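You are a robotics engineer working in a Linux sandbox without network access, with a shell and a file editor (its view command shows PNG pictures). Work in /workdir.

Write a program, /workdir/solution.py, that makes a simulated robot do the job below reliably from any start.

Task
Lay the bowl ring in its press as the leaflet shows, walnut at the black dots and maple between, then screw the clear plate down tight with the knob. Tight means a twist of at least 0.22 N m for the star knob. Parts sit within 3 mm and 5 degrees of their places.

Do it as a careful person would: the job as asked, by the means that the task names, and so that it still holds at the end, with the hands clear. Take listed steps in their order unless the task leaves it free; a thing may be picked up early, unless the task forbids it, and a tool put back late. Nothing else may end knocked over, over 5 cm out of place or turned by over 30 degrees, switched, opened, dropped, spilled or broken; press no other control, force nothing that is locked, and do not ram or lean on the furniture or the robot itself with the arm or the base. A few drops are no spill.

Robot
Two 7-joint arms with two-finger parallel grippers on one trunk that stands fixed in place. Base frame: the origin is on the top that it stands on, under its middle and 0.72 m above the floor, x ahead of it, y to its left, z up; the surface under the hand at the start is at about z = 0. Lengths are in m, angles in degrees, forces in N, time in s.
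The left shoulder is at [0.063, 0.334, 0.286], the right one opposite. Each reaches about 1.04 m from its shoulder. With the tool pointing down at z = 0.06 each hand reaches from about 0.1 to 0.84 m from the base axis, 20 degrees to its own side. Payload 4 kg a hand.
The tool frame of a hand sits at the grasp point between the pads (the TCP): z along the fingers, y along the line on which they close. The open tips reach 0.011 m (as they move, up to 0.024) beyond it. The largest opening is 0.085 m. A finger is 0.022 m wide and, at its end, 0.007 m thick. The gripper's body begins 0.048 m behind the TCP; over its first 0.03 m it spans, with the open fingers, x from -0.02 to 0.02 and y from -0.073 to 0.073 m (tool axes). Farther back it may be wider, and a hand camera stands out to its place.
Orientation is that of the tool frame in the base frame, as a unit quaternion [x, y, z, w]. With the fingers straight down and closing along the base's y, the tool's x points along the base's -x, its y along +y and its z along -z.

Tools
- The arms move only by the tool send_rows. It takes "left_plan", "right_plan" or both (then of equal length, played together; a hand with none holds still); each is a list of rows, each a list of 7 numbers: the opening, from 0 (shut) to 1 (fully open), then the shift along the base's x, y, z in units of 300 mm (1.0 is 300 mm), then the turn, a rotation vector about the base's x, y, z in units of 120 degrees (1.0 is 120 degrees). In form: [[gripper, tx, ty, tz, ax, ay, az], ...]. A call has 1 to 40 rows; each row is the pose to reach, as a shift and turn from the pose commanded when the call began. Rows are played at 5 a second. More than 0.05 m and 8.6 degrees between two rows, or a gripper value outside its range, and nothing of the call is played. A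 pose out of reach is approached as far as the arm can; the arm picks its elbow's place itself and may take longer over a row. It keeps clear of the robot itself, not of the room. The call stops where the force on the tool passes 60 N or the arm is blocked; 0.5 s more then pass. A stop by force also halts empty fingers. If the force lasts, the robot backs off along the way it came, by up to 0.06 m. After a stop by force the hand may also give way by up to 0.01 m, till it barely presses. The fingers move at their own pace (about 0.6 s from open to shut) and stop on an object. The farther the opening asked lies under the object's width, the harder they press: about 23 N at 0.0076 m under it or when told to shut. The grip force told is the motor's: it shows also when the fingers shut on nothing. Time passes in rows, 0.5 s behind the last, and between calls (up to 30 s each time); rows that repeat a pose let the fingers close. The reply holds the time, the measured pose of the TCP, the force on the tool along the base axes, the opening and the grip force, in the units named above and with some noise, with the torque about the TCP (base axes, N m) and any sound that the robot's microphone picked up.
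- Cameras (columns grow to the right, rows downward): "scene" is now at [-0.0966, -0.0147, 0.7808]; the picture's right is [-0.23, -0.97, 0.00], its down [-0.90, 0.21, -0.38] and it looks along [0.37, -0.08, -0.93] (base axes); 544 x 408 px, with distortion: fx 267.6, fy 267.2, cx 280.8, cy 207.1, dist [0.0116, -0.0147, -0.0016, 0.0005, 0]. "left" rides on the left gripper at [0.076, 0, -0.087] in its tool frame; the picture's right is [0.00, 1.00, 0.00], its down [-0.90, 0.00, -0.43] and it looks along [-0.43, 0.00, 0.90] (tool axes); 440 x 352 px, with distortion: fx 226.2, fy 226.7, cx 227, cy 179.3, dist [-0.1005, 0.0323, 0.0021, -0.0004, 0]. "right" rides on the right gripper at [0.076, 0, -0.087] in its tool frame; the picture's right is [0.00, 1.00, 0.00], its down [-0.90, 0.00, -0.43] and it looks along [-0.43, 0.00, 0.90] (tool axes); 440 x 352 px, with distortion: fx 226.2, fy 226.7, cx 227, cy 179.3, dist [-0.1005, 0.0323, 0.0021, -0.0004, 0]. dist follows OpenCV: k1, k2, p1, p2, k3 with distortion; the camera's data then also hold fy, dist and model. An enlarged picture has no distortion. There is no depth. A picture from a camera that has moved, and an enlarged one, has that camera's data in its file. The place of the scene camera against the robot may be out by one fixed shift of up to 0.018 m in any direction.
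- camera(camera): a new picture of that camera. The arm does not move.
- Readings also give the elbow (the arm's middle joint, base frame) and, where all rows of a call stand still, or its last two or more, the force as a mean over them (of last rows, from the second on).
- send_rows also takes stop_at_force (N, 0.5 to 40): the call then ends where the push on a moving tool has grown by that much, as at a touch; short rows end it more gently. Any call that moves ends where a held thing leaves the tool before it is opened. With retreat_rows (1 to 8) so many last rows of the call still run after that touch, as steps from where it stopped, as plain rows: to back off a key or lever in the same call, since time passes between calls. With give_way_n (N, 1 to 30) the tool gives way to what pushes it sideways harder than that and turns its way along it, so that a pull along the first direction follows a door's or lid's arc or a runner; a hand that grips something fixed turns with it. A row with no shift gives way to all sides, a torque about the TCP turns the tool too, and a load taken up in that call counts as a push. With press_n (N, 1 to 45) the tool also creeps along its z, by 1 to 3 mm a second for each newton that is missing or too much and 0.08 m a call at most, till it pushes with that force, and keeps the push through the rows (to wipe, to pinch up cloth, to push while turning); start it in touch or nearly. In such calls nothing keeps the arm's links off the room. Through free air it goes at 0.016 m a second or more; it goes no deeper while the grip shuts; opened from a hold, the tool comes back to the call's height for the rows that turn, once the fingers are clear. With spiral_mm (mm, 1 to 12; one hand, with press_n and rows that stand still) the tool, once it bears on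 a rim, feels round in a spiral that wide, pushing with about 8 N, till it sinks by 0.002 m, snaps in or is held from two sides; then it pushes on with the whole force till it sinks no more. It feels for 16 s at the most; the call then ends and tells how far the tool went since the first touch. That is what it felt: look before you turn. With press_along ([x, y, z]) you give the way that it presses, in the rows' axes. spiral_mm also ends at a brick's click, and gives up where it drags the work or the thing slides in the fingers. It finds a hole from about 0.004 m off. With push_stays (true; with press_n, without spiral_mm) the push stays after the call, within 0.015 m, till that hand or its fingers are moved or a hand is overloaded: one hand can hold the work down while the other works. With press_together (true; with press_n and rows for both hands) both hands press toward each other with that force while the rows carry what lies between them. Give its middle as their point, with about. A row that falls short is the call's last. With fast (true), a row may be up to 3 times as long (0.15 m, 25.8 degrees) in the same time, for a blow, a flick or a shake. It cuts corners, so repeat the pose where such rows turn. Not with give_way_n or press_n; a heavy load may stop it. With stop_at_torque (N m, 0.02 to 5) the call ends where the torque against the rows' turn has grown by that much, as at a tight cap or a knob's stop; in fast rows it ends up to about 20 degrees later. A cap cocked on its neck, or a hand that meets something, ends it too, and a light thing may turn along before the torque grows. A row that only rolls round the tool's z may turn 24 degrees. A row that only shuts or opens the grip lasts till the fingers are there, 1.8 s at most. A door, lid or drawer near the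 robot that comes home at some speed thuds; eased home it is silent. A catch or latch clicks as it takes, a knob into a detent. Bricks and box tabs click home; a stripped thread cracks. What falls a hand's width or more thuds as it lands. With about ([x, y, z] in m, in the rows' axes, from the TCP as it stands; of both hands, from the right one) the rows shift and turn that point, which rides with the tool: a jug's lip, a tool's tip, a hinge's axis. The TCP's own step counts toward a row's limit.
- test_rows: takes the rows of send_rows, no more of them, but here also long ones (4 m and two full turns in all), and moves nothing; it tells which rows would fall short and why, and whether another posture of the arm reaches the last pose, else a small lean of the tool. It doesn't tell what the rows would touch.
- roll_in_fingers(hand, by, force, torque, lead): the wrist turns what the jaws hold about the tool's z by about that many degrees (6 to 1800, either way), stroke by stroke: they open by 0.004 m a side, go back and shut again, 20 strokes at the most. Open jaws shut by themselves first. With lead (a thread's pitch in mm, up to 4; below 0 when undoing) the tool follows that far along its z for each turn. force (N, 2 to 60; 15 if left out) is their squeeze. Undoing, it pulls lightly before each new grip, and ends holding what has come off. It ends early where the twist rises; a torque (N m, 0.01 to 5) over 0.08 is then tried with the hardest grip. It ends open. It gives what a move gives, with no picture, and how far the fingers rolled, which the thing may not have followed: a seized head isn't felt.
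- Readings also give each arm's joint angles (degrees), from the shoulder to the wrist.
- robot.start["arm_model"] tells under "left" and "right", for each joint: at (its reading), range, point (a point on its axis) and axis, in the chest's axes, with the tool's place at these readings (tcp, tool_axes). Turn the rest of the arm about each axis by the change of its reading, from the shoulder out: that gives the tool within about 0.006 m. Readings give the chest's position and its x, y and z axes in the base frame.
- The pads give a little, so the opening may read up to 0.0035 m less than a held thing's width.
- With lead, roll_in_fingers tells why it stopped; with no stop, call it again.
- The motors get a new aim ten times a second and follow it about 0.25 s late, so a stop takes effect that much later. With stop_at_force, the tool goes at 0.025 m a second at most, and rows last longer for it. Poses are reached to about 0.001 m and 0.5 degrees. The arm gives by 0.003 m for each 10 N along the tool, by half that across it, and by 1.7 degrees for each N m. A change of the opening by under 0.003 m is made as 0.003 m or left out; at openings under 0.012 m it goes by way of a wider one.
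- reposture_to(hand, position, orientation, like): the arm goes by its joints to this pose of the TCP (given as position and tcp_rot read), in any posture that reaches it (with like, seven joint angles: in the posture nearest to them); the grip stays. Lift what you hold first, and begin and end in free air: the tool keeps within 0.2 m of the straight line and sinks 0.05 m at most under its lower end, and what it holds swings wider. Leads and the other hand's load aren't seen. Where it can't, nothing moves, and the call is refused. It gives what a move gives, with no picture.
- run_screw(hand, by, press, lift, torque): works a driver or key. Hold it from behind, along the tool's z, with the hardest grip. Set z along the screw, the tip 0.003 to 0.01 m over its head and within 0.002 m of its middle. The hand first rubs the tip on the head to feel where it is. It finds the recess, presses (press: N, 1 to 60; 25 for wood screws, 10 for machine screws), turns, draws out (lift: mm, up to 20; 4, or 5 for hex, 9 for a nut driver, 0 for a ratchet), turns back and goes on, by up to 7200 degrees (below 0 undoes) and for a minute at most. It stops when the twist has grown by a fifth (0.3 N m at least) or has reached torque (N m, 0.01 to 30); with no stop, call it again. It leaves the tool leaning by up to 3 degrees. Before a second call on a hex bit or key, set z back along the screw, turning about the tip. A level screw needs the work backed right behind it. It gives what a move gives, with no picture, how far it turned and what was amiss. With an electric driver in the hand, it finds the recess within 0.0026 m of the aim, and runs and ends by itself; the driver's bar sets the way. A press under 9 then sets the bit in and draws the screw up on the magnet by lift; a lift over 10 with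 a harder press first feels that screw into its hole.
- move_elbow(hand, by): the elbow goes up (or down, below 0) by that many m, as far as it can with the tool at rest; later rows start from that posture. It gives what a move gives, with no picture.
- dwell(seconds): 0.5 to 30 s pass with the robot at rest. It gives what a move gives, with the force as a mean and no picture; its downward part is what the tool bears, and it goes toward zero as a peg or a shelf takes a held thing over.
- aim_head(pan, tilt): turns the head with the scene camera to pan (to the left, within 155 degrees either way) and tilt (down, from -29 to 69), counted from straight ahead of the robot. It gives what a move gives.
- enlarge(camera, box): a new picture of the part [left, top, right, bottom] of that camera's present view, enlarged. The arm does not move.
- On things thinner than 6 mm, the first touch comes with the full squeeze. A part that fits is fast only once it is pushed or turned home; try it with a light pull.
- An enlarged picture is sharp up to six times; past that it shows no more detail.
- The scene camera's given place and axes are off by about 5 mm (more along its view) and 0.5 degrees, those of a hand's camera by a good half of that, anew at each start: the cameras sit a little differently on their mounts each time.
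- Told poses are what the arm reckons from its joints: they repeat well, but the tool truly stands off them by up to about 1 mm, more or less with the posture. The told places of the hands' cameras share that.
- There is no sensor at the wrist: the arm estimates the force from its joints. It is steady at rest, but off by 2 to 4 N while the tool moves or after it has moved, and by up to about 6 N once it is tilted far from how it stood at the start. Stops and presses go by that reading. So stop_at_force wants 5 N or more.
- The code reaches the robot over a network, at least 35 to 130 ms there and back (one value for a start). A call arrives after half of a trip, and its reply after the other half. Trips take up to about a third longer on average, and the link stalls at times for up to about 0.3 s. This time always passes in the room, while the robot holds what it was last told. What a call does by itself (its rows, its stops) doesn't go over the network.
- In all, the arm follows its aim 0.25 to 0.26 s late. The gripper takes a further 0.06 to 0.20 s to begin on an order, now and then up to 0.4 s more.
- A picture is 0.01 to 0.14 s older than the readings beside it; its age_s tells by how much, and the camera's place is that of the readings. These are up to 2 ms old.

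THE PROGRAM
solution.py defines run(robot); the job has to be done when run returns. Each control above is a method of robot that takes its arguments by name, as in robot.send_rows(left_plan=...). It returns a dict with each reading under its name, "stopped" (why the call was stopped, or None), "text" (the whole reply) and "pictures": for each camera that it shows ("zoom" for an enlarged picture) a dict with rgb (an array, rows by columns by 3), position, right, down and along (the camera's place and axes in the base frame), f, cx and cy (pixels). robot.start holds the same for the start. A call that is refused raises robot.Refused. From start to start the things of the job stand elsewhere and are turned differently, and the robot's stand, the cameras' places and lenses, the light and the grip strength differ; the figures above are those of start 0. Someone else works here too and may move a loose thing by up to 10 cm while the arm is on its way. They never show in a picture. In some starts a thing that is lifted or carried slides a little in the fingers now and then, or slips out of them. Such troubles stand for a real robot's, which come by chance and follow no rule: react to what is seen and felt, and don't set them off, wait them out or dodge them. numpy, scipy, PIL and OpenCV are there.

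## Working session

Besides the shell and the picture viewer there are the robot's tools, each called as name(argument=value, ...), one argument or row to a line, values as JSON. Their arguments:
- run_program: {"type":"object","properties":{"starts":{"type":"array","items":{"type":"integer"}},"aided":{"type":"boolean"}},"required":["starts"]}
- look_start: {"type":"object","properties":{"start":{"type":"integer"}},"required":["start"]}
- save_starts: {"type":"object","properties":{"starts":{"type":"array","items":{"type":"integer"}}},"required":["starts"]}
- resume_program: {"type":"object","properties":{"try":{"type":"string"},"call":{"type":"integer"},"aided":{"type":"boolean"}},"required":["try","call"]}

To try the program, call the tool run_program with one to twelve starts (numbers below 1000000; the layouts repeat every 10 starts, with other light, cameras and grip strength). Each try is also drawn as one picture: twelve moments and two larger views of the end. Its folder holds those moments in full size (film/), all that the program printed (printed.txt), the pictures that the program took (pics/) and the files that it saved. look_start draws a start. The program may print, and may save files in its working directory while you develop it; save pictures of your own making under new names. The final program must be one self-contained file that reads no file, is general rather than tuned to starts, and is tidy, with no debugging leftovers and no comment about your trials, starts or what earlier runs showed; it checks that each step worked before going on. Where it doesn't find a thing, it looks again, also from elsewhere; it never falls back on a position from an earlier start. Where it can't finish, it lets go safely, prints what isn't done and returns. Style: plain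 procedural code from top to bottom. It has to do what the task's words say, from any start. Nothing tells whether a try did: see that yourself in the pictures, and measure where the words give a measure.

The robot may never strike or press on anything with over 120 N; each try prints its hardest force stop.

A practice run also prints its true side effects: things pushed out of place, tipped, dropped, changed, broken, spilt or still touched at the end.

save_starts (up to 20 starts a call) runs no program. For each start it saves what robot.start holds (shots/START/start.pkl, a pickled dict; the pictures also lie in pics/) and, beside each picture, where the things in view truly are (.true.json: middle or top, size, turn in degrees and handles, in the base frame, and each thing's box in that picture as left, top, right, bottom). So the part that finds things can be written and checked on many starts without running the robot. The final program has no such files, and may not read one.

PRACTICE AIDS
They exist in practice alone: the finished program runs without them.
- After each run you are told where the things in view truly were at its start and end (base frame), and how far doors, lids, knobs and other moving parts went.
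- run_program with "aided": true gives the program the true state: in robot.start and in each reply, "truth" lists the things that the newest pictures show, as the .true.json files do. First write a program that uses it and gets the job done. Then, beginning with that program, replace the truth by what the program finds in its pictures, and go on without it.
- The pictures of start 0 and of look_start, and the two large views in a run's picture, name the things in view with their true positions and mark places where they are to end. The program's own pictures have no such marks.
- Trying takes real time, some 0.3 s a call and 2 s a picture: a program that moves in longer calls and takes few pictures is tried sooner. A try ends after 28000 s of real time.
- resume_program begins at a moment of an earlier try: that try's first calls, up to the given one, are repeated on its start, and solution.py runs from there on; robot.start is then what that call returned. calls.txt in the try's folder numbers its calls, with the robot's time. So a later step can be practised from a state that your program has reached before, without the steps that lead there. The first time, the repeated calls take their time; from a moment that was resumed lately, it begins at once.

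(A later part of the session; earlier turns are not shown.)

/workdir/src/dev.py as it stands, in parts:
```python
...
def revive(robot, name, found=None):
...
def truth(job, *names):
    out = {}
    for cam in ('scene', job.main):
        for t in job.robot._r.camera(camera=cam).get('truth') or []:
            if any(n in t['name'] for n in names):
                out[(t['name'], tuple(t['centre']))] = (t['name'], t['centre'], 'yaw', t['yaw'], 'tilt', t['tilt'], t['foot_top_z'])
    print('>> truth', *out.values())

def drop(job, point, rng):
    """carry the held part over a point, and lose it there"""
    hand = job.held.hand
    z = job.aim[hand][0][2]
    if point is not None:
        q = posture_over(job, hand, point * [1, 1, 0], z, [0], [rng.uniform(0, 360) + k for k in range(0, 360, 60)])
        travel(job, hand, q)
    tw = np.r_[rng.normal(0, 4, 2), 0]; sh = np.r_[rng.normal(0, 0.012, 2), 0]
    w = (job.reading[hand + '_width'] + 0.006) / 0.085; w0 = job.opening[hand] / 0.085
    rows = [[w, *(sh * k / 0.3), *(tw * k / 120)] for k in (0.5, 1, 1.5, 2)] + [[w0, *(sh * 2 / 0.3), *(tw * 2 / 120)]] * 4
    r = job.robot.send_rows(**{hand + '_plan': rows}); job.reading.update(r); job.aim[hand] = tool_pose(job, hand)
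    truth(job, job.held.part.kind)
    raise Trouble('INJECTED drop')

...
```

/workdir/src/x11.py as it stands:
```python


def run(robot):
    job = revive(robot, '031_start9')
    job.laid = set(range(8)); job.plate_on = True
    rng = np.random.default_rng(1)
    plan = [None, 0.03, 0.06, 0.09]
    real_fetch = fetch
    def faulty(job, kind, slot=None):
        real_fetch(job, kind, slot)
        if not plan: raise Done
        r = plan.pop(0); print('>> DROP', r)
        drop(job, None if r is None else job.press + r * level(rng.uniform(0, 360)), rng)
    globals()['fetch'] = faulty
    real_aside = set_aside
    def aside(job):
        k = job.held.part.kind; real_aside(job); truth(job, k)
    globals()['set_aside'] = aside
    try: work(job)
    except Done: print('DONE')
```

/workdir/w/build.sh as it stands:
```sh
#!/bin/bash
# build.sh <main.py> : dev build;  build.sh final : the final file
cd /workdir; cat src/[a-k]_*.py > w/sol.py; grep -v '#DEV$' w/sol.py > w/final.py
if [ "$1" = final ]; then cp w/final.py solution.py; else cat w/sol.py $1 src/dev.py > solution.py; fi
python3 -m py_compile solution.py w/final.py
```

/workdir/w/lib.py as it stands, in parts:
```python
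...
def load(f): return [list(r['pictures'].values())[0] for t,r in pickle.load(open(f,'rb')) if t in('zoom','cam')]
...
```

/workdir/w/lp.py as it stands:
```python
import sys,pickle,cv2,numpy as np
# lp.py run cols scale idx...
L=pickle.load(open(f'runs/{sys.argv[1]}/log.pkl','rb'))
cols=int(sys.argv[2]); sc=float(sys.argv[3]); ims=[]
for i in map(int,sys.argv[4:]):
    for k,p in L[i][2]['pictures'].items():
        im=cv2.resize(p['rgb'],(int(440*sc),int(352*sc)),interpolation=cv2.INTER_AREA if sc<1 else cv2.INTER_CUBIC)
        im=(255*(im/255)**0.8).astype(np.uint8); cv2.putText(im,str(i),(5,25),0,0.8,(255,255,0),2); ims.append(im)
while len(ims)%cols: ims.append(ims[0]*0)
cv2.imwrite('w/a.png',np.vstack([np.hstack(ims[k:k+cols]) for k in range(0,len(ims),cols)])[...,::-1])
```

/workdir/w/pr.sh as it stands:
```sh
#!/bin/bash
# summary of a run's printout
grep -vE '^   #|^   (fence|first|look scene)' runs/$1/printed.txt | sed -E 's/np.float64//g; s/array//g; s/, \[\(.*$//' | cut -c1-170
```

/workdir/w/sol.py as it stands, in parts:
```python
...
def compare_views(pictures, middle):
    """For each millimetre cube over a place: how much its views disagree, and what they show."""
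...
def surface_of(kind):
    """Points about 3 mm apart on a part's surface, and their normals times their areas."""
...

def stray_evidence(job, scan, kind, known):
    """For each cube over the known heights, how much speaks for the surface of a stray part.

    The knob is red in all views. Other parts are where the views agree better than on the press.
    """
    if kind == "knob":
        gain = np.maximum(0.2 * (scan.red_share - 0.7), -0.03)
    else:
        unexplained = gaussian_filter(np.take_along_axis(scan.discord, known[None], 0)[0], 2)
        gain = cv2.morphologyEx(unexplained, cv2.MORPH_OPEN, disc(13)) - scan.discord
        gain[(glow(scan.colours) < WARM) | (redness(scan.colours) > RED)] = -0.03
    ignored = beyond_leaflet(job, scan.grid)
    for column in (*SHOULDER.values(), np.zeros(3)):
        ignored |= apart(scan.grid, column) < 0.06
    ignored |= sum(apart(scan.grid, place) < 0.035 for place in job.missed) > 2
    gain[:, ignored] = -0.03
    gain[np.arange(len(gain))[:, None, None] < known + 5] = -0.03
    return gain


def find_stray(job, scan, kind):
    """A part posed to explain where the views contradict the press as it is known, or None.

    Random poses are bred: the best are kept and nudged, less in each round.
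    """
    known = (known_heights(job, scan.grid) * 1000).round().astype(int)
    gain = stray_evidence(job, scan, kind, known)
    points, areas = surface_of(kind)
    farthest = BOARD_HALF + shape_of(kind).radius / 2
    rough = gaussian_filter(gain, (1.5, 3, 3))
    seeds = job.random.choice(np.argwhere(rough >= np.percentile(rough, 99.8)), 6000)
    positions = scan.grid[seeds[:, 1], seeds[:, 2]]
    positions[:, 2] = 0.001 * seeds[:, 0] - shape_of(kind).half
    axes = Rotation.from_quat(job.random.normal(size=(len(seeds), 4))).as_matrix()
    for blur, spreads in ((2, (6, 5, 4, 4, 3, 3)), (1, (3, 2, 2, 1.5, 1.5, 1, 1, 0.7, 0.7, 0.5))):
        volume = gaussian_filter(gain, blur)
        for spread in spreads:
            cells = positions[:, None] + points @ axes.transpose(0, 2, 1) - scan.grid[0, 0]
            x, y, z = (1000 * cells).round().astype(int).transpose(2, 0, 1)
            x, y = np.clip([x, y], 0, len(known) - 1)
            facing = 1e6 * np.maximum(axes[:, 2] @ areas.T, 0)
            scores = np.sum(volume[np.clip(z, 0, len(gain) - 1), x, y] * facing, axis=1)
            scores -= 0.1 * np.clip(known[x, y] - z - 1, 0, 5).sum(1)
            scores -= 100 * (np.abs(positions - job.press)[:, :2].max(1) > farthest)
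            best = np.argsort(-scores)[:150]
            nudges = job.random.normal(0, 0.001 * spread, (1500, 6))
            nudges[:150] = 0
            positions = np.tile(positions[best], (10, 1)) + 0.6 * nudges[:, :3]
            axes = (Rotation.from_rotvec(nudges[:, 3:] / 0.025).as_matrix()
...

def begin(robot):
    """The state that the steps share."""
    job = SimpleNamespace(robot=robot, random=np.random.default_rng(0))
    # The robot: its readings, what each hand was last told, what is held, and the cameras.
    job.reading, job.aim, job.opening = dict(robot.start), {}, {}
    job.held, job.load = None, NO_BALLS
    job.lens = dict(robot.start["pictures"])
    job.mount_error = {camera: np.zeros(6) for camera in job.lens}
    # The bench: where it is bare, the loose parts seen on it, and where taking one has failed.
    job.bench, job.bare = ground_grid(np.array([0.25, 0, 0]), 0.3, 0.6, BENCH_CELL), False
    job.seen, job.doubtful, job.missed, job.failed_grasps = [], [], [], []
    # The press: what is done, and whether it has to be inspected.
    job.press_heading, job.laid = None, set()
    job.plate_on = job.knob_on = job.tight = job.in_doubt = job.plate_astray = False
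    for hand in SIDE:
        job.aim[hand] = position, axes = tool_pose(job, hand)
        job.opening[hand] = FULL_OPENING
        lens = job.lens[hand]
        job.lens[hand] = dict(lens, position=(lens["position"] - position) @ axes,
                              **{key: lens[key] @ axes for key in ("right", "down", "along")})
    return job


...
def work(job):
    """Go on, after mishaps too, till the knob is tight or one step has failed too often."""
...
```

```bash
cd /workdir; cat > w/t30.py <<'E'
import sys,pickle,glob; sys.path.insert(0,'w')
import sol
from sol import *
src=open('w/sol.py').read()
a=src.index('def stray_evidence'); b=src.index('def find_stray')
variants=['np.maximum(0.3 * (scan.red_share - 0.85), -0.03)',
 'np.maximum(0.3 * (scan.red_share - 1) + 0.15 - scan.discord, -0.03)',
 'np.where(scan.red_share > 0.7, 0.15 - scan.discord, -0.03)',
 'np.where(scan.red_share > 0.9, 0.15 - scan.discord, -0.03)']
for f in ['059','127','177','304','153']:
    found,pics,leaf,kind,tr=pickle.load(open(f'w/scans2/034_start9_{f}.pkl','rb'))
    job=SimpleNamespace(press=np.array([*found[:2],0]),press_heading=found[2],laid=set(range(8)),plate_on=kind=='knob',random=np.random.default_rng(0),leaflet=leaf,missed=[])
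    scan=compare_views(pics,job.press)
    print(f,tr[9:])
    for v in variants:
        exec(src[a:b].replace('np.maximum(0.2 * (scan.red_share - 0.7), -0.03)',v),sol.__dict__)
        print('     ',end=''); s=find_stray(job,scan,kind)
E
python3 w/t30.py; python3 w/lp.py 034_start9 6 0.7 49 51 53 55 57 59 117 119 121 123 125 127 167 169 171 173 175 177
```

```text
059 ('star knob', [0.188, 0.197, 0.065], 'yaw', 12.0, 'tilt', 38, [0.038, 0.091])
     stray knob [0.187 0.2   0.065] [ 0.33 -0.56 -0.76] 48.8
     stray knob [0.185 0.199 0.066] [ 0.37 -0.58 -0.72] 79.8
     stray knob [0.185 0.199 0.066] [-0.37  0.56  0.74] 80.3
     stray knob [0.186 0.2   0.066] [-0.36  0.59  0.72] 79.9
127 ('star knob', [0.146, 0.166, 0.062], 'yaw', 30.0, 'tilt', 0, [0.05, 0.073])
     stray knob [0.144 0.166 0.061] [-0.4   0.23  0.89] 50.4
     stray knob [0.146 0.167 0.063] [0.17 0.16 0.97] 24.3
     stray knob [0.146 0.167 0.064] [-0.18 -0.15 -0.97] 24.9
     stray knob [0.146 0.167 0.064] [0.19 0.17 0.97] 24.2
177 ('star knob', [0.121, 0.126, 0.03], 'yaw', 38.0, 'tilt', 0, [0.018, 0.041])
     stray knob [0.117 0.126 0.034] [-0.59 -0.12  0.8 ] 49.7
     stray knob [0.116 0.125 0.033] [-0.59 -0.18  0.79] 0.9
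     stray knob [0.106 0.122 0.019] [-0.71 -0.12  0.7 ] 3.7
     stray knob [0.117 0.125 0.034] [ 0.59  0.19 -0.78] 0.9
304 ('star knob', [0.147, 0.01, 0.012], 'yaw', -37.0, 'tilt', 0, [0.0, 0.023])
     stray knob [0.148 0.004 0.02 ] [-0.53  0.01  0.85] -46.9
     stray knob [0.148 0.014 0.018] [-0.04 -0.   -1.  ] -52.6
     stray knob [0.148 0.014 0.018] [0.07 0.06 1.  ] -52.5
     stray knob [0.148 0.013 0.018] [-0.04 -0.06 -1.  ] -52.7
153 ('star knob', [0.172, -0.001, 0.012], 'yaw', 70.0, 'tilt', 0, [0.0, 0.023])
     stray knob [0.175 0.003 0.043] [ 0.93  0.   -0.38] -62.5
     stray knob [0.176 0.043 0.036] [ 1.   -0.01 -0.  ] -10.4
     stray knob [0.174 0.002 0.021] [-1.   -0.01 -0.01] -89.6
     stray knob [0.18  0.043 0.052] [-1.    0.07  0.  ] -10.7
```

View /workdir/w/a.png

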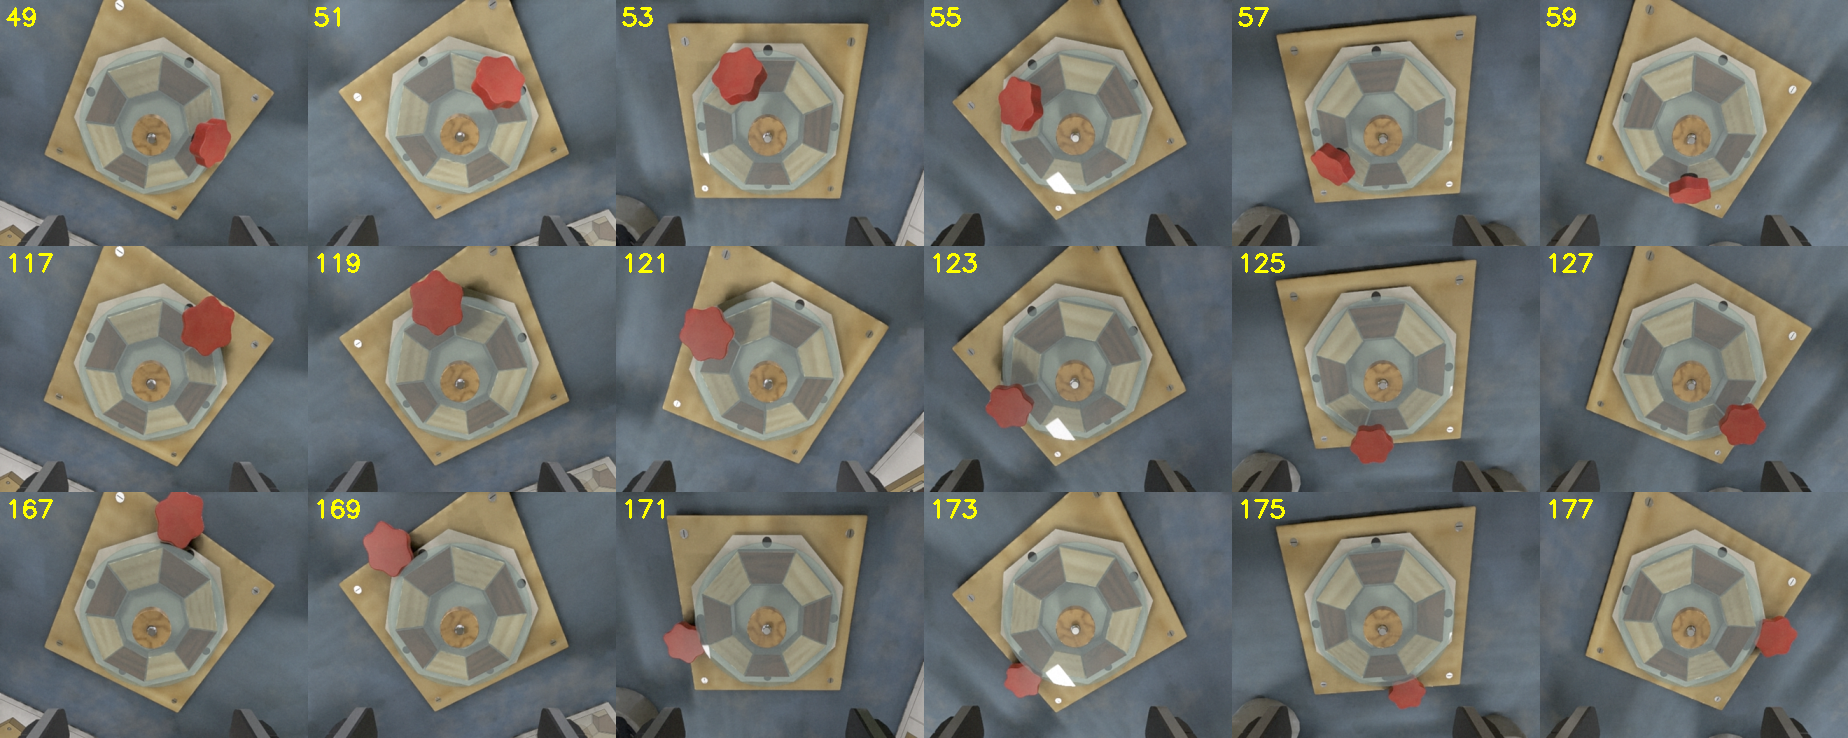

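```bash
cd /workdir; sed -i 's/np.maximum(0.2 \* (scan.red_share - 0.7), -0.03)/np.maximum(0.3 * (scan.red_share - 0.85), -0.03)/' src/f_scan.py; w/build.sh src/x11.py; cat > w/t30.py <<'E'
import sys,pickle,glob; sys.path.insert(0,'w')
import sol
from sol import *
src=open('w/sol.py').read()
a=src.index('def stray_evidence'); b=src.index('def begin')
F='facing = 1e6 * np.maximum(axes[:, 2] @ areas.T, 0)'
P='points, areas = surface_of(kind)'
variants=[[(F,'facing = 0.3e6*np.linalg.norm(areas,axis=1)+0*axes[:,2,2:]')],
 [(F,'facing = 0.3e6*np.linalg.norm(areas,axis=1)+0*axes[:,2,2:]'),(P,P+'; points=points*1.07')],
 [(F,'facing = 1e6*np.maximum(axes[:,2] @ areas.T,0)*axes[:,2,2:]**2')],
 [(F,'facing = 1e6*np.maximum(axes[:,2] @ areas.T,0)*np.abs(axes[:,2,2:])**0.5')]]
for f in ['059','127','177','304']:
    found,pics,leaf,kind,tr=pickle.load(open(f'w/scans2/034_start9_{f}.pkl','rb'))
    job=SimpleNamespace(press=np.array([*found[:2],0]),press_heading=found[2],laid=set(range(8)),plate_on=kind=='knob',random=np.random.default_rng(0),leaflet=leaf,missed=[])
    scan=compare_views(pics,job.press)
    print(f,tr[9:])
    for v in variants:
        s=src[a:b]
        for x,y in v: assert x in s; s=s.replace(x,y)
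        exec(s,sol.__dict__)
        print('     ',end=''); s=sol.find_stray(job,scan,kind)
E
python3 w/t30.py
```

```text
059 ('star knob', [0.188, 0.197, 0.065], 'yaw', 12.0, 'tilt', 38, [0.038, 0.091])
     stray knob [0.186 0.198 0.073] [ 0.41 -0.7  -0.59] 41.1
     stray knob [0.186 0.198 0.073] [-0.48  0.72  0.5 ] 32.4
     stray knob [0.186 0.2   0.057] [ 0.03 -0.05 -1.  ] 43.7
     stray knob [0.186 0.199 0.059] [-0.03  0.04  1.  ] 43.7
127 ('star knob', [0.146, 0.166, 0.062], 'yaw', 30.0, 'tilt', 0, [0.05, 0.073])
     stray knob [0.144 0.165 0.066] [-0.72  0.01  0.69] 44.0
     stray knob [0.143 0.166 0.068] [-0.78  0.24  0.57] 36.7
     stray knob [0.146 0.165 0.06 ] [0.12 0.01 0.99] 47.7
     stray knob [0.147 0.165 0.062] [ 0.23 -0.03  0.97] 48.8
177 ('star knob', [0.121, 0.126, 0.03], 'yaw', 38.0, 'tilt', 0, [0.018, 0.041])
     stray knob [0.118 0.125 0.037] [-0.69 -0.02  0.72] 45.1
     stray knob [0.118 0.125 0.036] [-0.74  0.02  0.67] 38.0
     stray knob [0.119 0.126 0.033] [-0.   -0.04 -1.  ] 45.7
     stray knob [0.12  0.125 0.034] [-0.    0.13 -0.99] 46.0
304 ('star knob', [0.147, 0.01, 0.012], 'yaw', -37.0, 'tilt', 0, [0.0, 0.023])
     stray knob [ 0.15  -0.003  0.031] [-0.97 -0.02  0.24] -48.3
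     stray knob [0.15  0.002 0.03 ] [ 0.98  0.01 -0.21] -48.3
     stray knob [0.149 0.008 0.02 ] [-0.06  0.14 -0.99] -51.2
     stray knob [0.149 0.007 0.02 ] [-0.06  0.26 -0.96] -49.6
```

```bash
cd /workdir; python3 - <<'E'
s=open('src/dev.py').read()
s=s.replace("def drop(job, point, rng):","def drop(job, point, rng, pitch=0):").replace("point * [1, 1, 0], z, [0],","point * [1, 1, 0], z, [pitch],")
open('src/dev.py','w').write(s)
E
cat > src/x12.py <<'E'


def run(robot):
    job = revive(robot, '031_start9')
    job.laid = set(range(8)); job.plate_on = True
    rng = np.random.default_rng(2)
    plan = [50, 35, 55, 20]
    real_fetch = fetch
    def faulty(job, kind, slot=None):
        real_fetch(job, kind, slot)
        if not plan: raise Done
        r = plan.pop(0); print('>> DROP', r)
        drop(job, np.array([0.27, -0.1, 0]) + rng.normal(0, 0.02, 3), rng, r)
    globals()['fetch'] = faulty
    globals()['note_mishap'] = lambda job: None
    real_aside = set_aside
    def aside(job):
        k = job.held.part.kind; real_aside(job); truth(job, k)
    globals()['set_aside'] = aside
    globals()['MISHAPS_PER_STEP'] = 20
    try: work(job)
    except Done: print('DONE')
E
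w/build.sh src/x12.py
```

```text
(no output)
```

resume_program(
  try="031_start9",
  call=281,
  aided=true,
)

```text
start 9: the program ran to its end; ended at 1177 s after 290 calls; force stops 0; side effects: br knob is still touched; picture: runs/035_start9/film.png
truly, at the start (base frame, m): walnut segment middle [0.185, 0.305, 0.011], turned 141.0 degrees; maple segment middle [0.061, -0.091, 0.011], turned -153.0 degrees; walnut segment middle [0.345, 0.088, 0.011], turned -57.0 degrees; maple segment middle [0.241, 0.403, 0.011], turned 61.0 degrees; walnut segment middle [0.027, 0.207, 0.011], turned -44.0 degrees; maple segment middle [0.348, 0.013, 0.011], turned -45.0 degrees; walnut segment middle [0.178, -0.252, 0.011], turned -127.0 degrees; maple segment middle [0.355, 0.243, 0.011], turned -69.0 degrees; press plate middle [0.361, 0.472, 0.014], turned -94.0 degrees; star knob middle [0.245, -0.023, 0.012], turned -19.0 degrees; bowl ring leaflet middle [0.505, 0.055, 0.133], turned -93.0 degrees; long walnut strip middle [0.47, 0.65, 0.011], turned -22.0 degrees
truly, at the end (base frame, m): walnut segment middle [0.16, 0.15, 0.029], turned 90.0 degrees; maple segment middle [0.246, 0.115, 0.029], turned -135.0 degrees; walnut segment middle [0.261, 0.15, 0.029], turned -90.0 degrees; maple segment middle [0.174, 0.115, 0.029], turned 135.0 degrees; walnut segment middle [0.21, 0.2, 0.029], turned 0.0 degrees; maple segment middle [0.175, 0.186, 0.029], turned 45.0 degrees; walnut segment middle [0.21, 0.1, 0.029], turned 180.0 degrees; maple segment middle [0.245, 0.186, 0.029], turned -45.0 degrees; press plate middle [0.21, 0.15, 0.054], turned 122.0 degrees; star knob middle [0.21, -0.06, 0.11], turned -175.0 degrees; bowl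 ring leaflet middle [0.505, 0.055, 0.133], turned -93.0 degrees; long maple strip middle [0.46, -0.35, 0.011], turned 18.0 degrees
7] 0.0565 0.1 [46, 31, -5, 132, -10, 17, 14]
   #249 send_ 1147.9s r [0.2276, -0.0738, 0.0346] [-0.8, 1.4, 1.4] 0.0428 43.0 [46, 31, -5, 132, -10, 17, 14]
   #250 send_ 1149.4s r [0.2276, -0.0742, 0.0457] [-1.8, 0.6, 0.7] 0.0428 43.1 [46, 29, -5, 131, -9, 19, 13]
   #251 send_ 1151.1s r [0.2279, -0.0746, 0.1324] [-0.5, 1.2, 1.3] 0.0428 43.0 [47, 16, -4, 126, -7, 38, 10]
   #252 camera 
   set aside at [ 0.21  -0.06   0.016] [-0.  0.  1.]
   #253 repos 1154.8s r [0.2193, -0.0642, 0.1267] [-1.5, 0.6, -0.7] 0.0428 43.3 [29, 31, 0, 119, -36, 59, -28]
   #254 send_ 1156.2s r [0.2189, -0.0637, 0.049] [-1.3, 1.6, 0.8] 0.0428 43.2 [27, 42, -1, 120, -40, 47, -19]
   #255 send_ 1158.0s r [0.2188, -0.0636, 0.0295] [0.1, 2.2, 1.8] 0.0428 42.2 [27, 45, -2, 120, -42, 45, -17] stopped in row 2 (right hand): the force on the tool changed by as much as was asked; the commanded pose now lies on the row's line, as far along as the tool got
   #256 send_ 1159.5s r [0.2188, -0.0637, 0.0294] [0.0, 2.0, 1.3] 0.0554 0.1 [27, 45, -2, 120, -42, 45, -17]
   #257 send_ 1160.5s r [0.2384, -0.0744, 0.057] [-1.6, 2.8, 0.5] 0.0554 0.0 [25, 41, 0, 118, -38, 51, -20]
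   #258 send_ 1161.9s r [0.238, -0.0735, 0.1256] [-1.7, 1.0, 0.1] 0.0554 0.1 [27, 32, 1, 116, -34, 60, -27]
>> truth ('star knob', [0.21, -0.06, 0.012], 'yaw', -175.0, 'tilt', 0, [0.0, 0.023])
grasp knob right 0 [ 0.06 -1.    0.  ] 0.043 True 0.0 0.2
   #259 send_ 1163.5s r [0.2379, -0.0736, 0.1251] [-1.7, 1.1, 0.1] 0.0554 0.0 [27, 32, 1, 116, -34, 60, -27]
   #260 repos 1166.2s r [0.2654, -0.0197, 0.1566] [-1.6, 0.9, 0.1] 0.0554 0.0 [50, 20, -6, 112, 3, 47, -53]
   #261 repos 1167.7s r [0.2102, -0.0596, 0.1254] [0.1, 2.4, 1.2] 0.0554 0.0 [60, 17, 0, 126, 0, 36, -57]
   #262 enlarge 
   look right knob [ 0.208 -0.06 ] ('knob', array([ 0.2096, -0.0603,  0.0165]), np.float64(-85.5), array([0., 0., 1.]), np.float64(0.78), [('knob', 0.29), ('knob', 0.65), ('knob', 0.6), ('knob', 0.61)])
   #263 send_ 1170.6s r [0.2096, -0.06, 0.0583] [-1.8, 2.0, 0.8] 0.0554 0.0 [59, 27, -1, 131, 0, 21, -56]
   #264 send_ 1172.2s r [0.2096, -0.0598, 0.0321] [-1.4, 1.1, 2.3] 0.0554 0.1 [59, 31, 0, 132, 0, 16, -56]
   #265 send_ 1173.7s r [0.2095, -0.0599, 0.0324] [-1.5, 0.8, 3.0] 0.0428 43.1 [59, 31, 0, 132, 0, 16, -56]
   #266 send_ 1175.2s r [0.2094, -0.0603, 0.0443] [-1.1, -0.4, -0.2] 0.0428 42.3 [59, 29, 0, 131, 0, 18, -56]
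   #267 send_ 1176.8s r [0.2101, -0.0601, 0.1311] [-3.0, 0.9, -0.3] 0.0428 43.6 [60, 16, 0, 126, 0, 37, -56]
DONE
real 665
```

```bash
cd /workdir; w/pr.sh 035_start9; grep "look scene knob" runs/035_start9/printed.txt | sed -E 's/np.float64//g; s/array//g' | cut -c1-250
```

```text
grasp knob right 0 [-0.31 -0.95 -0.  ] 0.043 True 0.0 0.5
   look right knob [ 0.243 -0.024] ('knob', ([ 0.2453, -0.0242,  0.0165]), (-48.2), ([0., 0., 1.]), (0.79)
>> DROP 50
>> truth ('star knob', [0.268, -0.105, 0.012], 'yaw', -47.0, 'tilt', 180, [0.0, 0.023])
Mishap: INJECTED drop.
grasp knob right 0 [ 0.47 -0.88 -0.  ] 0.043 True 0.0 0.5
   look right knob [ 0.274 -0.102] ('knob', ([ 0.2677, -0.1058,  0.0065]), (-258.3), ([-0.,  0., -1.]), (0.51), [])
Mishap: the knob lies differently now.
grasp knob right 52 [-0.98 -0.2  -0.  ] 0.043 False 6.9 34.8
   look right knob [ 0.256 -0.104] None
Mishap: the knob is no longer there.
   look left knob [ 0.268 -0.096] ('knob', ([ 0.2673, -0.0946,  0.0165]), (-77.4), ([0., 0., 1.]), (0.64)
   look left maple [ 0.516 -0.178] ('maple', ([ 0.5085, -0.1638,  0.0187]), (88.8), ([ 0.38, -0.92,  0.  ]), (0.42)
   look left maple [ 0.565 -0.307] None
   look left maple [ 0.516 -0.177] None
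   look left maple [ 0.541 -0.303] ('maple', ([ 0.5588, -0.314 ,  0.011 ]), (18.1), ([0., 0., 1.]), (0.43)
   look left maple [ 0.579 -0.315] None
   look left maple [ 0.516 -0.177] None
   look left maple [ 0.541 -0.303] None
   look left maple [ 0.579 -0.314] ('maple', ([ 0.5672, -0.3111,  0.011 ]), (-159.3), ([0., 0., 1.]), (0.34)
grasp knob right 0 [ 0.95 -0.3  -0.  ] 0.043 True 0.0 0.5
   look right knob [ 0.268 -0.103] ('knob', ([ 0.2675, -0.1053,  0.0065]), (-257.5), ([-0.,  0., -1.]), (0.56), [])
Mishap: the knob lies differently now.
grasp knob right 52 [0.98 0.22 0.  ] 0.043 False 6.9 36.6
   look right knob [ 0.27  -0.112] ('knob', ([ 0.2685, -0.1069,  0.0065]), (-258.1), ([-0.,  0., -1.]), (0.62)
   set aside at [ 0.23  -0.08   0.022] [-0.   -0.98  0.17]
   REFUSED reposture_to it found no way there; nothing moved
>> truth ('star knob', [0.228, -0.082, 0.022], 'yaw', -148.0, 'tilt', 90, [-0.009, 0.052])
grasp knob right 0 [0.84 0.53 0.14] 0.043 False 0.0 7.6
   look right knob [ 0.229 -0.081] ('knob', ([ 0.2253, -0.0783,  0.0212]), (-238.2), ([-0.93,  0.38,  0.  ]), (0.7)
   set aside at [ 0.25  -0.06   0.018] [-0.53  0.22  0.82]
>> truth ('star knob', [0.249, -0.061, 0.015], 'yaw', 103.0, 'tilt', 38, [-0.012, 0.041])
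grasp knob right 0 [-0.67 -0.74 -0.09] 0.043 False 0.0 7.2
   look right knob [ 0.249 -0.062] ('knob', ([ 0.2501, -0.0638,  0.0183]), (-94.4), ([-0.47,  0.4 ,  0.79]), (0.77)
   set aside at [ 0.23  -0.06   0.017] [-0.  0.  1.]
>> truth ('star knob', [0.229, -0.06, 0.012], 'yaw', 107.0, 'tilt', 0, [0.0, 0.023])
grasp knob right 0 [-0.95 -0.32  0.  ] 0.043 True 0.0 0.4
   look right knob [ 0.229 -0.06 ] ('knob', ([ 0.2293, -0.0614,  0.0165]), (-43.5), ([0., 0., 1.]), (0.78)
>> DROP 35
>> truth ('star knob', [0.341, -0.024, 0.012], 'yaw', -172.0, 'tilt', 180, [0.0, 0.023])
Mishap: INJECTED drop.
grasp knob right 0 [0.6 0.8 0. ] 0.043 True 0.0 0.5
   look right knob [ 0.339 -0.023] ('knob', ([ 0.34  , -0.0248,  0.0065]), (-262.4), ([-0.,  0., -1.]), (0.68)
Mishap: the knob lies differently now.
grasp knob right 39 [-0.38 -0.92 -0.  ] 0.043 False 6.5 37.6
   look right knob [ 0.338 -0.024] ('knob', ([ 0.3394, -0.0247,  0.0065]), (-262.8), ([-0.,  0., -1.]), (0.67)
   set aside at [ 0.35  -0.04   0.021] [ 0.86  0.5  -0.09]
>> truth ('star knob', [0.349, -0.033, 0.022], 'yaw', 7.0, 'tilt', 90, [-0.008, 0.051])
grasp knob right 0 [-1.   -0.05 -0.01] 0.043 False 0.0 6.8
   look right knob [ 0.349 -0.034] ('knob', ([ 0.3494, -0.0388,  0.0212]), (-82.5), ([-0.86,  0.51,  0.  ]), (0.7)
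   set aside at [ 0.35  -0.04   0.019] [-0.49  0.29  0.82]
>> truth ('star knob', [0.349, -0.038, 0.015], 'yaw', 64.0, 'tilt', 38, [-0.012, 0.041])
grasp knob right 0 [0.99 0.12 0.11] 0.043 False 0.0 7.6
   look right knob [ 0.349 -0.043] ('knob', ([ 0.3478, -0.0417,  0.0183]), (-132.9), ([-0.47,  0.4 ,  0.79]), (0.71)
   set aside at [ 0.33  -0.04   0.016] [0. 0. 1.]
>> truth ('star knob', [0.33, -0.04, 0.012], 'yaw', 110.0, 'tilt', 0, [0.0, 0.023])
grasp knob right 0 [ 0.99 -0.17  0.  ] 0.043 True 0.0 0.2
   look right knob [ 0.33  -0.042] ('knob', ([ 0.3297, -0.04  ,  0.0165]), (-40.4), ([0., 0., 1.]), (0.78)
>> DROP 55
Mishap: the right arm has no clear way.
   set aside at [ 0.31  -0.02   0.017] [-0. -0.  1.]
>> truth ('star knob', [0.31, -0.02, 0.012], 'yaw', 110.0, 'tilt', 0, [0.0, 0.023])
grasp knob right 0 [ 0.98 -0.18 -0.  ] 0.043 True 0.0 0.2
   look right knob [ 0.31  -0.022] ('knob', ([ 0.3097, -0.0203,  0.0165]), (-40.0), ([0., 0., 1.]), (0.78)
>> DROP 20
>> truth ('star knob', [0.228, -0.071, 0.015], 'yaw', -90.0, 'tilt', 38, [-0.012, 0.041])
Mishap: INJECTED drop.
grasp knob right 0 [ 0.81 -0.59 -0.08] 0.043 False 0.0 7.2
   look right knob [ 0.225 -0.074] ('knob', ([ 0.2264, -0.0733,  0.0183]), (-181.5), ([-0.58,  0.21,  0.79]), (0.74)
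   set aside at [ 0.21  -0.06   0.016] [-0.  0.  1.]
>> truth ('star knob', [0.21, -0.06, 0.012], 'yaw', -175.0, 'tilt', 0, [0.0, 0.023])
grasp knob right 0 [ 0.06 -1.    0.  ] 0.043 True 0.0 0.2
   look right knob [ 0.208 -0.06 ] ('knob', ([ 0.2096, -0.0603,  0.0165]), (-85.5), ([0., 0., 1.]), (0.78)
DONE
real 665
   look scene knob [ 0.247 -0.026] ('knob', ([ 0.2454, -0.0259,  0.0165]), (-48.1), ([0., 0., 1.]), (0.71), [('knob', 0.36), ('knob', 0.6), ('knob', 0.57), ('knob', 0.59)])
   look scene knob [ 0.266 -0.108] ('knob', ([ 0.2643, -0.1069,  0.0165]), (-77.2), ([0., 0., 1.]), (0.63), [('knob', 0.61), ('knob', 0.55), ('knob', 0.53), ('knob', 0.51)])
   look scene knob [ 0.229 -0.082] ('knob', ([ 0.226 , -0.0805,  0.0212]), (-238.0), ([-0.93,  0.38,  0.  ]), (0.69), [('knob', 0.26), ('knob', 0.66), ('knob', 0.47)])
   look scene knob [ 0.253 -0.066] ('knob', ([ 0.251 , -0.0659,  0.0183]), (-93.5), ([-0.48,  0.39,  0.79]), (0.69), [('knob', 0.61), ('knob', 0.59), ('knob', 0.42), ('knob', 0.41), ('knob', 0.27)])
   look scene knob [ 0.338 -0.026] ('knob', ([ 0.3371, -0.0262,  0.0165]), (-81.6), ([0., 0., 1.]), (0.62), [('knob', 0.62), ('knob', 0.56), ('knob', 0.56), ('knob', 0.55)])
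   look scene knob [ 0.356 -0.042] ('knob', ([ 0.3508, -0.0415,  0.0212]), (-87.1), ([-0.86,  0.51,  0.  ]), (0.58), [('knob', 0.46), ('knob', 0.41)])
   look scene knob [ 0.353 -0.044] ('knob', ([ 0.3504, -0.0437,  0.0183]), (-133.9), ([-0.47,  0.4 ,  0.79]), (0.66), [('knob', 0.51), ('knob', 0.24), ('knob', 0.63), ('knob', 0.61)])
   look scene knob [ 0.229 -0.076] ('knob', ([ 0.2269, -0.076 ,  0.0183]), (-182.4), ([-0.57,  0.23,  0.79]), (0.67), [('knob', 0.6), ('knob', 0.31), ('knob', 0.55), ('knob', 0.61)])
```

```bash
cd /workdir; grep -n -B1 "look \(right\|scene\) knob" runs/035_start9/printed.txt | sed -E 's/np.float64//g; s/array//g' | cut -c1-150 | head -60
```

```text
5-   #5 enlarge 
6:   look scene knob [ 0.247 -0.026] ('knob', ([ 0.2454, -0.0259,  0.0165]), (-48.1), ([0., 0., 1.]), (0.71), [('knob', 0.36), ('knob', 0.6), ('knob',
--
11-   #9 enlarge 
12:   look right knob [ 0.243 -0.024] ('knob', ([ 0.2453, -0.0242,  0.0165]), (-48.2), ([0., 0., 1.]), (0.79), [('knob', 0.31), ('knob', 0.69), ('knob
--
30-   #24 enlarge 
31:   look scene knob [ 0.266 -0.108] ('knob', ([ 0.2643, -0.1069,  0.0165]), (-77.2), ([0., 0., 1.]), (0.63), [('knob', 0.61), ('knob', 0.55), ('knob
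--
39-   #29 enlarge 
40:   look right knob [ 0.274 -0.102] ('knob', ([ 0.2677, -0.1058,  0.0065]), (-258.3), ([-0.,  0., -1.]), (0.51), [])
--
46-   #33 enlarge 
47:   look right knob [ 0.256 -0.104] None
--
92-   #67 enlarge 
93:   look right knob [ 0.268 -0.103] ('knob', ([ 0.2675, -0.1053,  0.0065]), (-257.5), ([-0.,  0., -1.]), (0.56), [])
--
99-   #71 enlarge 
100:   look right knob [ 0.27  -0.112] ('knob', ([ 0.2685, -0.1069,  0.0065]), (-258.1), ([-0.,  0., -1.]), (0.62), [('knob', 0.11), ('knob', 0.11), (
--
120-   #88 enlarge 
121:   look scene knob [ 0.229 -0.082] ('knob', ([ 0.226 , -0.0805,  0.0212]), (-238.0), ([-0.93,  0.38,  0.  ]), (0.69), [('knob', 0.26), ('knob', 0.
--
127-   #93 enlarge 
128:   look right knob [ 0.229 -0.081] ('knob', ([ 0.2253, -0.0783,  0.0212]), (-238.2), ([-0.93,  0.38,  0.  ]), (0.7), [('knob', 0.45), ('knob', 0.4
--
148-   #111 enlarge 
149:   look scene knob [ 0.253 -0.066] ('knob', ([ 0.251 , -0.0659,  0.0183]), (-93.5), ([-0.48,  0.39,  0.79]), (0.69), [('knob', 0.61), ('knob', 0.5
--
154-   #115 enlarge 
155:   look right knob [ 0.249 -0.062] ('knob', ([ 0.2501, -0.0638,  0.0183]), (-94.4), ([-0.47,  0.4 ,  0.79]), (0.77), [('knob', 0.68), ('knob', 0.2
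--
175-   #132 enlarge 
176:   look right knob [ 0.229 -0.06 ] ('knob', ([ 0.2293, -0.0614,  0.0165]), (-43.5), ([0., 0., 1.]), (0.78), [('knob', 0.3), ('knob', 0.68), ('knob
--
194-   #147 enlarge 
195:   look scene knob [ 0.338 -0.026] ('knob', ([ 0.3371, -0.0262,  0.0165]), (-81.6), ([0., 0., 1.]), (0.62), [('knob', 0.62), ('knob', 0.56), ('kno
--
203-   #152 enlarge 
204:   look right knob [ 0.339 -0.023] ('knob', ([ 0.34  , -0.0248,  0.0065]), (-262.4), ([-0.,  0., -1.]), (0.68), [('knob', 0.57), ('knob', 0.44), (
--
210-   #156 enlarge 
211:   look right knob [ 0.338 -0.024] ('knob', ([ 0.3394, -0.0247,  0.0065]), (-262.8), ([-0.,  0., -1.]), (0.67), [('knob', 0.59), ('knob', 0.42), (
--
229-   #172 enlarge 
230:   look scene knob [ 0.356 -0.042] ('knob', ([ 0.3508, -0.0415,  0.0212]), (-87.1), ([-0.86,  0.51,  0.  ]), (0.58), [('knob', 0.46), ('knob', 0.4
--
236-   #177 enlarge 
237:   look right knob [ 0.349 -0.034] ('knob', ([ 0.3494, -0.0388,  0.0212]), (-82.5), ([-0.86,  0.51,  0.  ]), (0.7), [('knob', 0.45), ('knob', 0.49
--
256-   #194 enlarge 
257:   look scene knob [ 0.353 -0.044] ('knob', ([ 0.3504, -0.0437,  0.0183]), (-133.9), ([-0.47,  0.4 ,  0.79]), (0.66), [('knob', 0.51), ('knob', 0.
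--
262-   #198 enlarge 
263:   look right knob [ 0.349 -0.043] ('knob', ([ 0.3478, -0.0417,  0.0183]), (-132.9), ([-0.47,  0.4 ,  0.79]), (0.71), [('knob', 0.16), ('knob', 0.
--
283-   #215 enlarge 
284:   look right knob [ 0.33  -0.042] ('knob', ([ 0.3297, -0.04  ,  0.0165]), (-40.4), ([0., 0., 1.]), (0.78), [('knob', 0.29), ('knob', 0.66), ('kno
--
```

```bash
cd /workdir; python3 w/lp.py 035_start9 4 1.0 24 29 33 67 71 147 152 172
```

```text
(no output)
```

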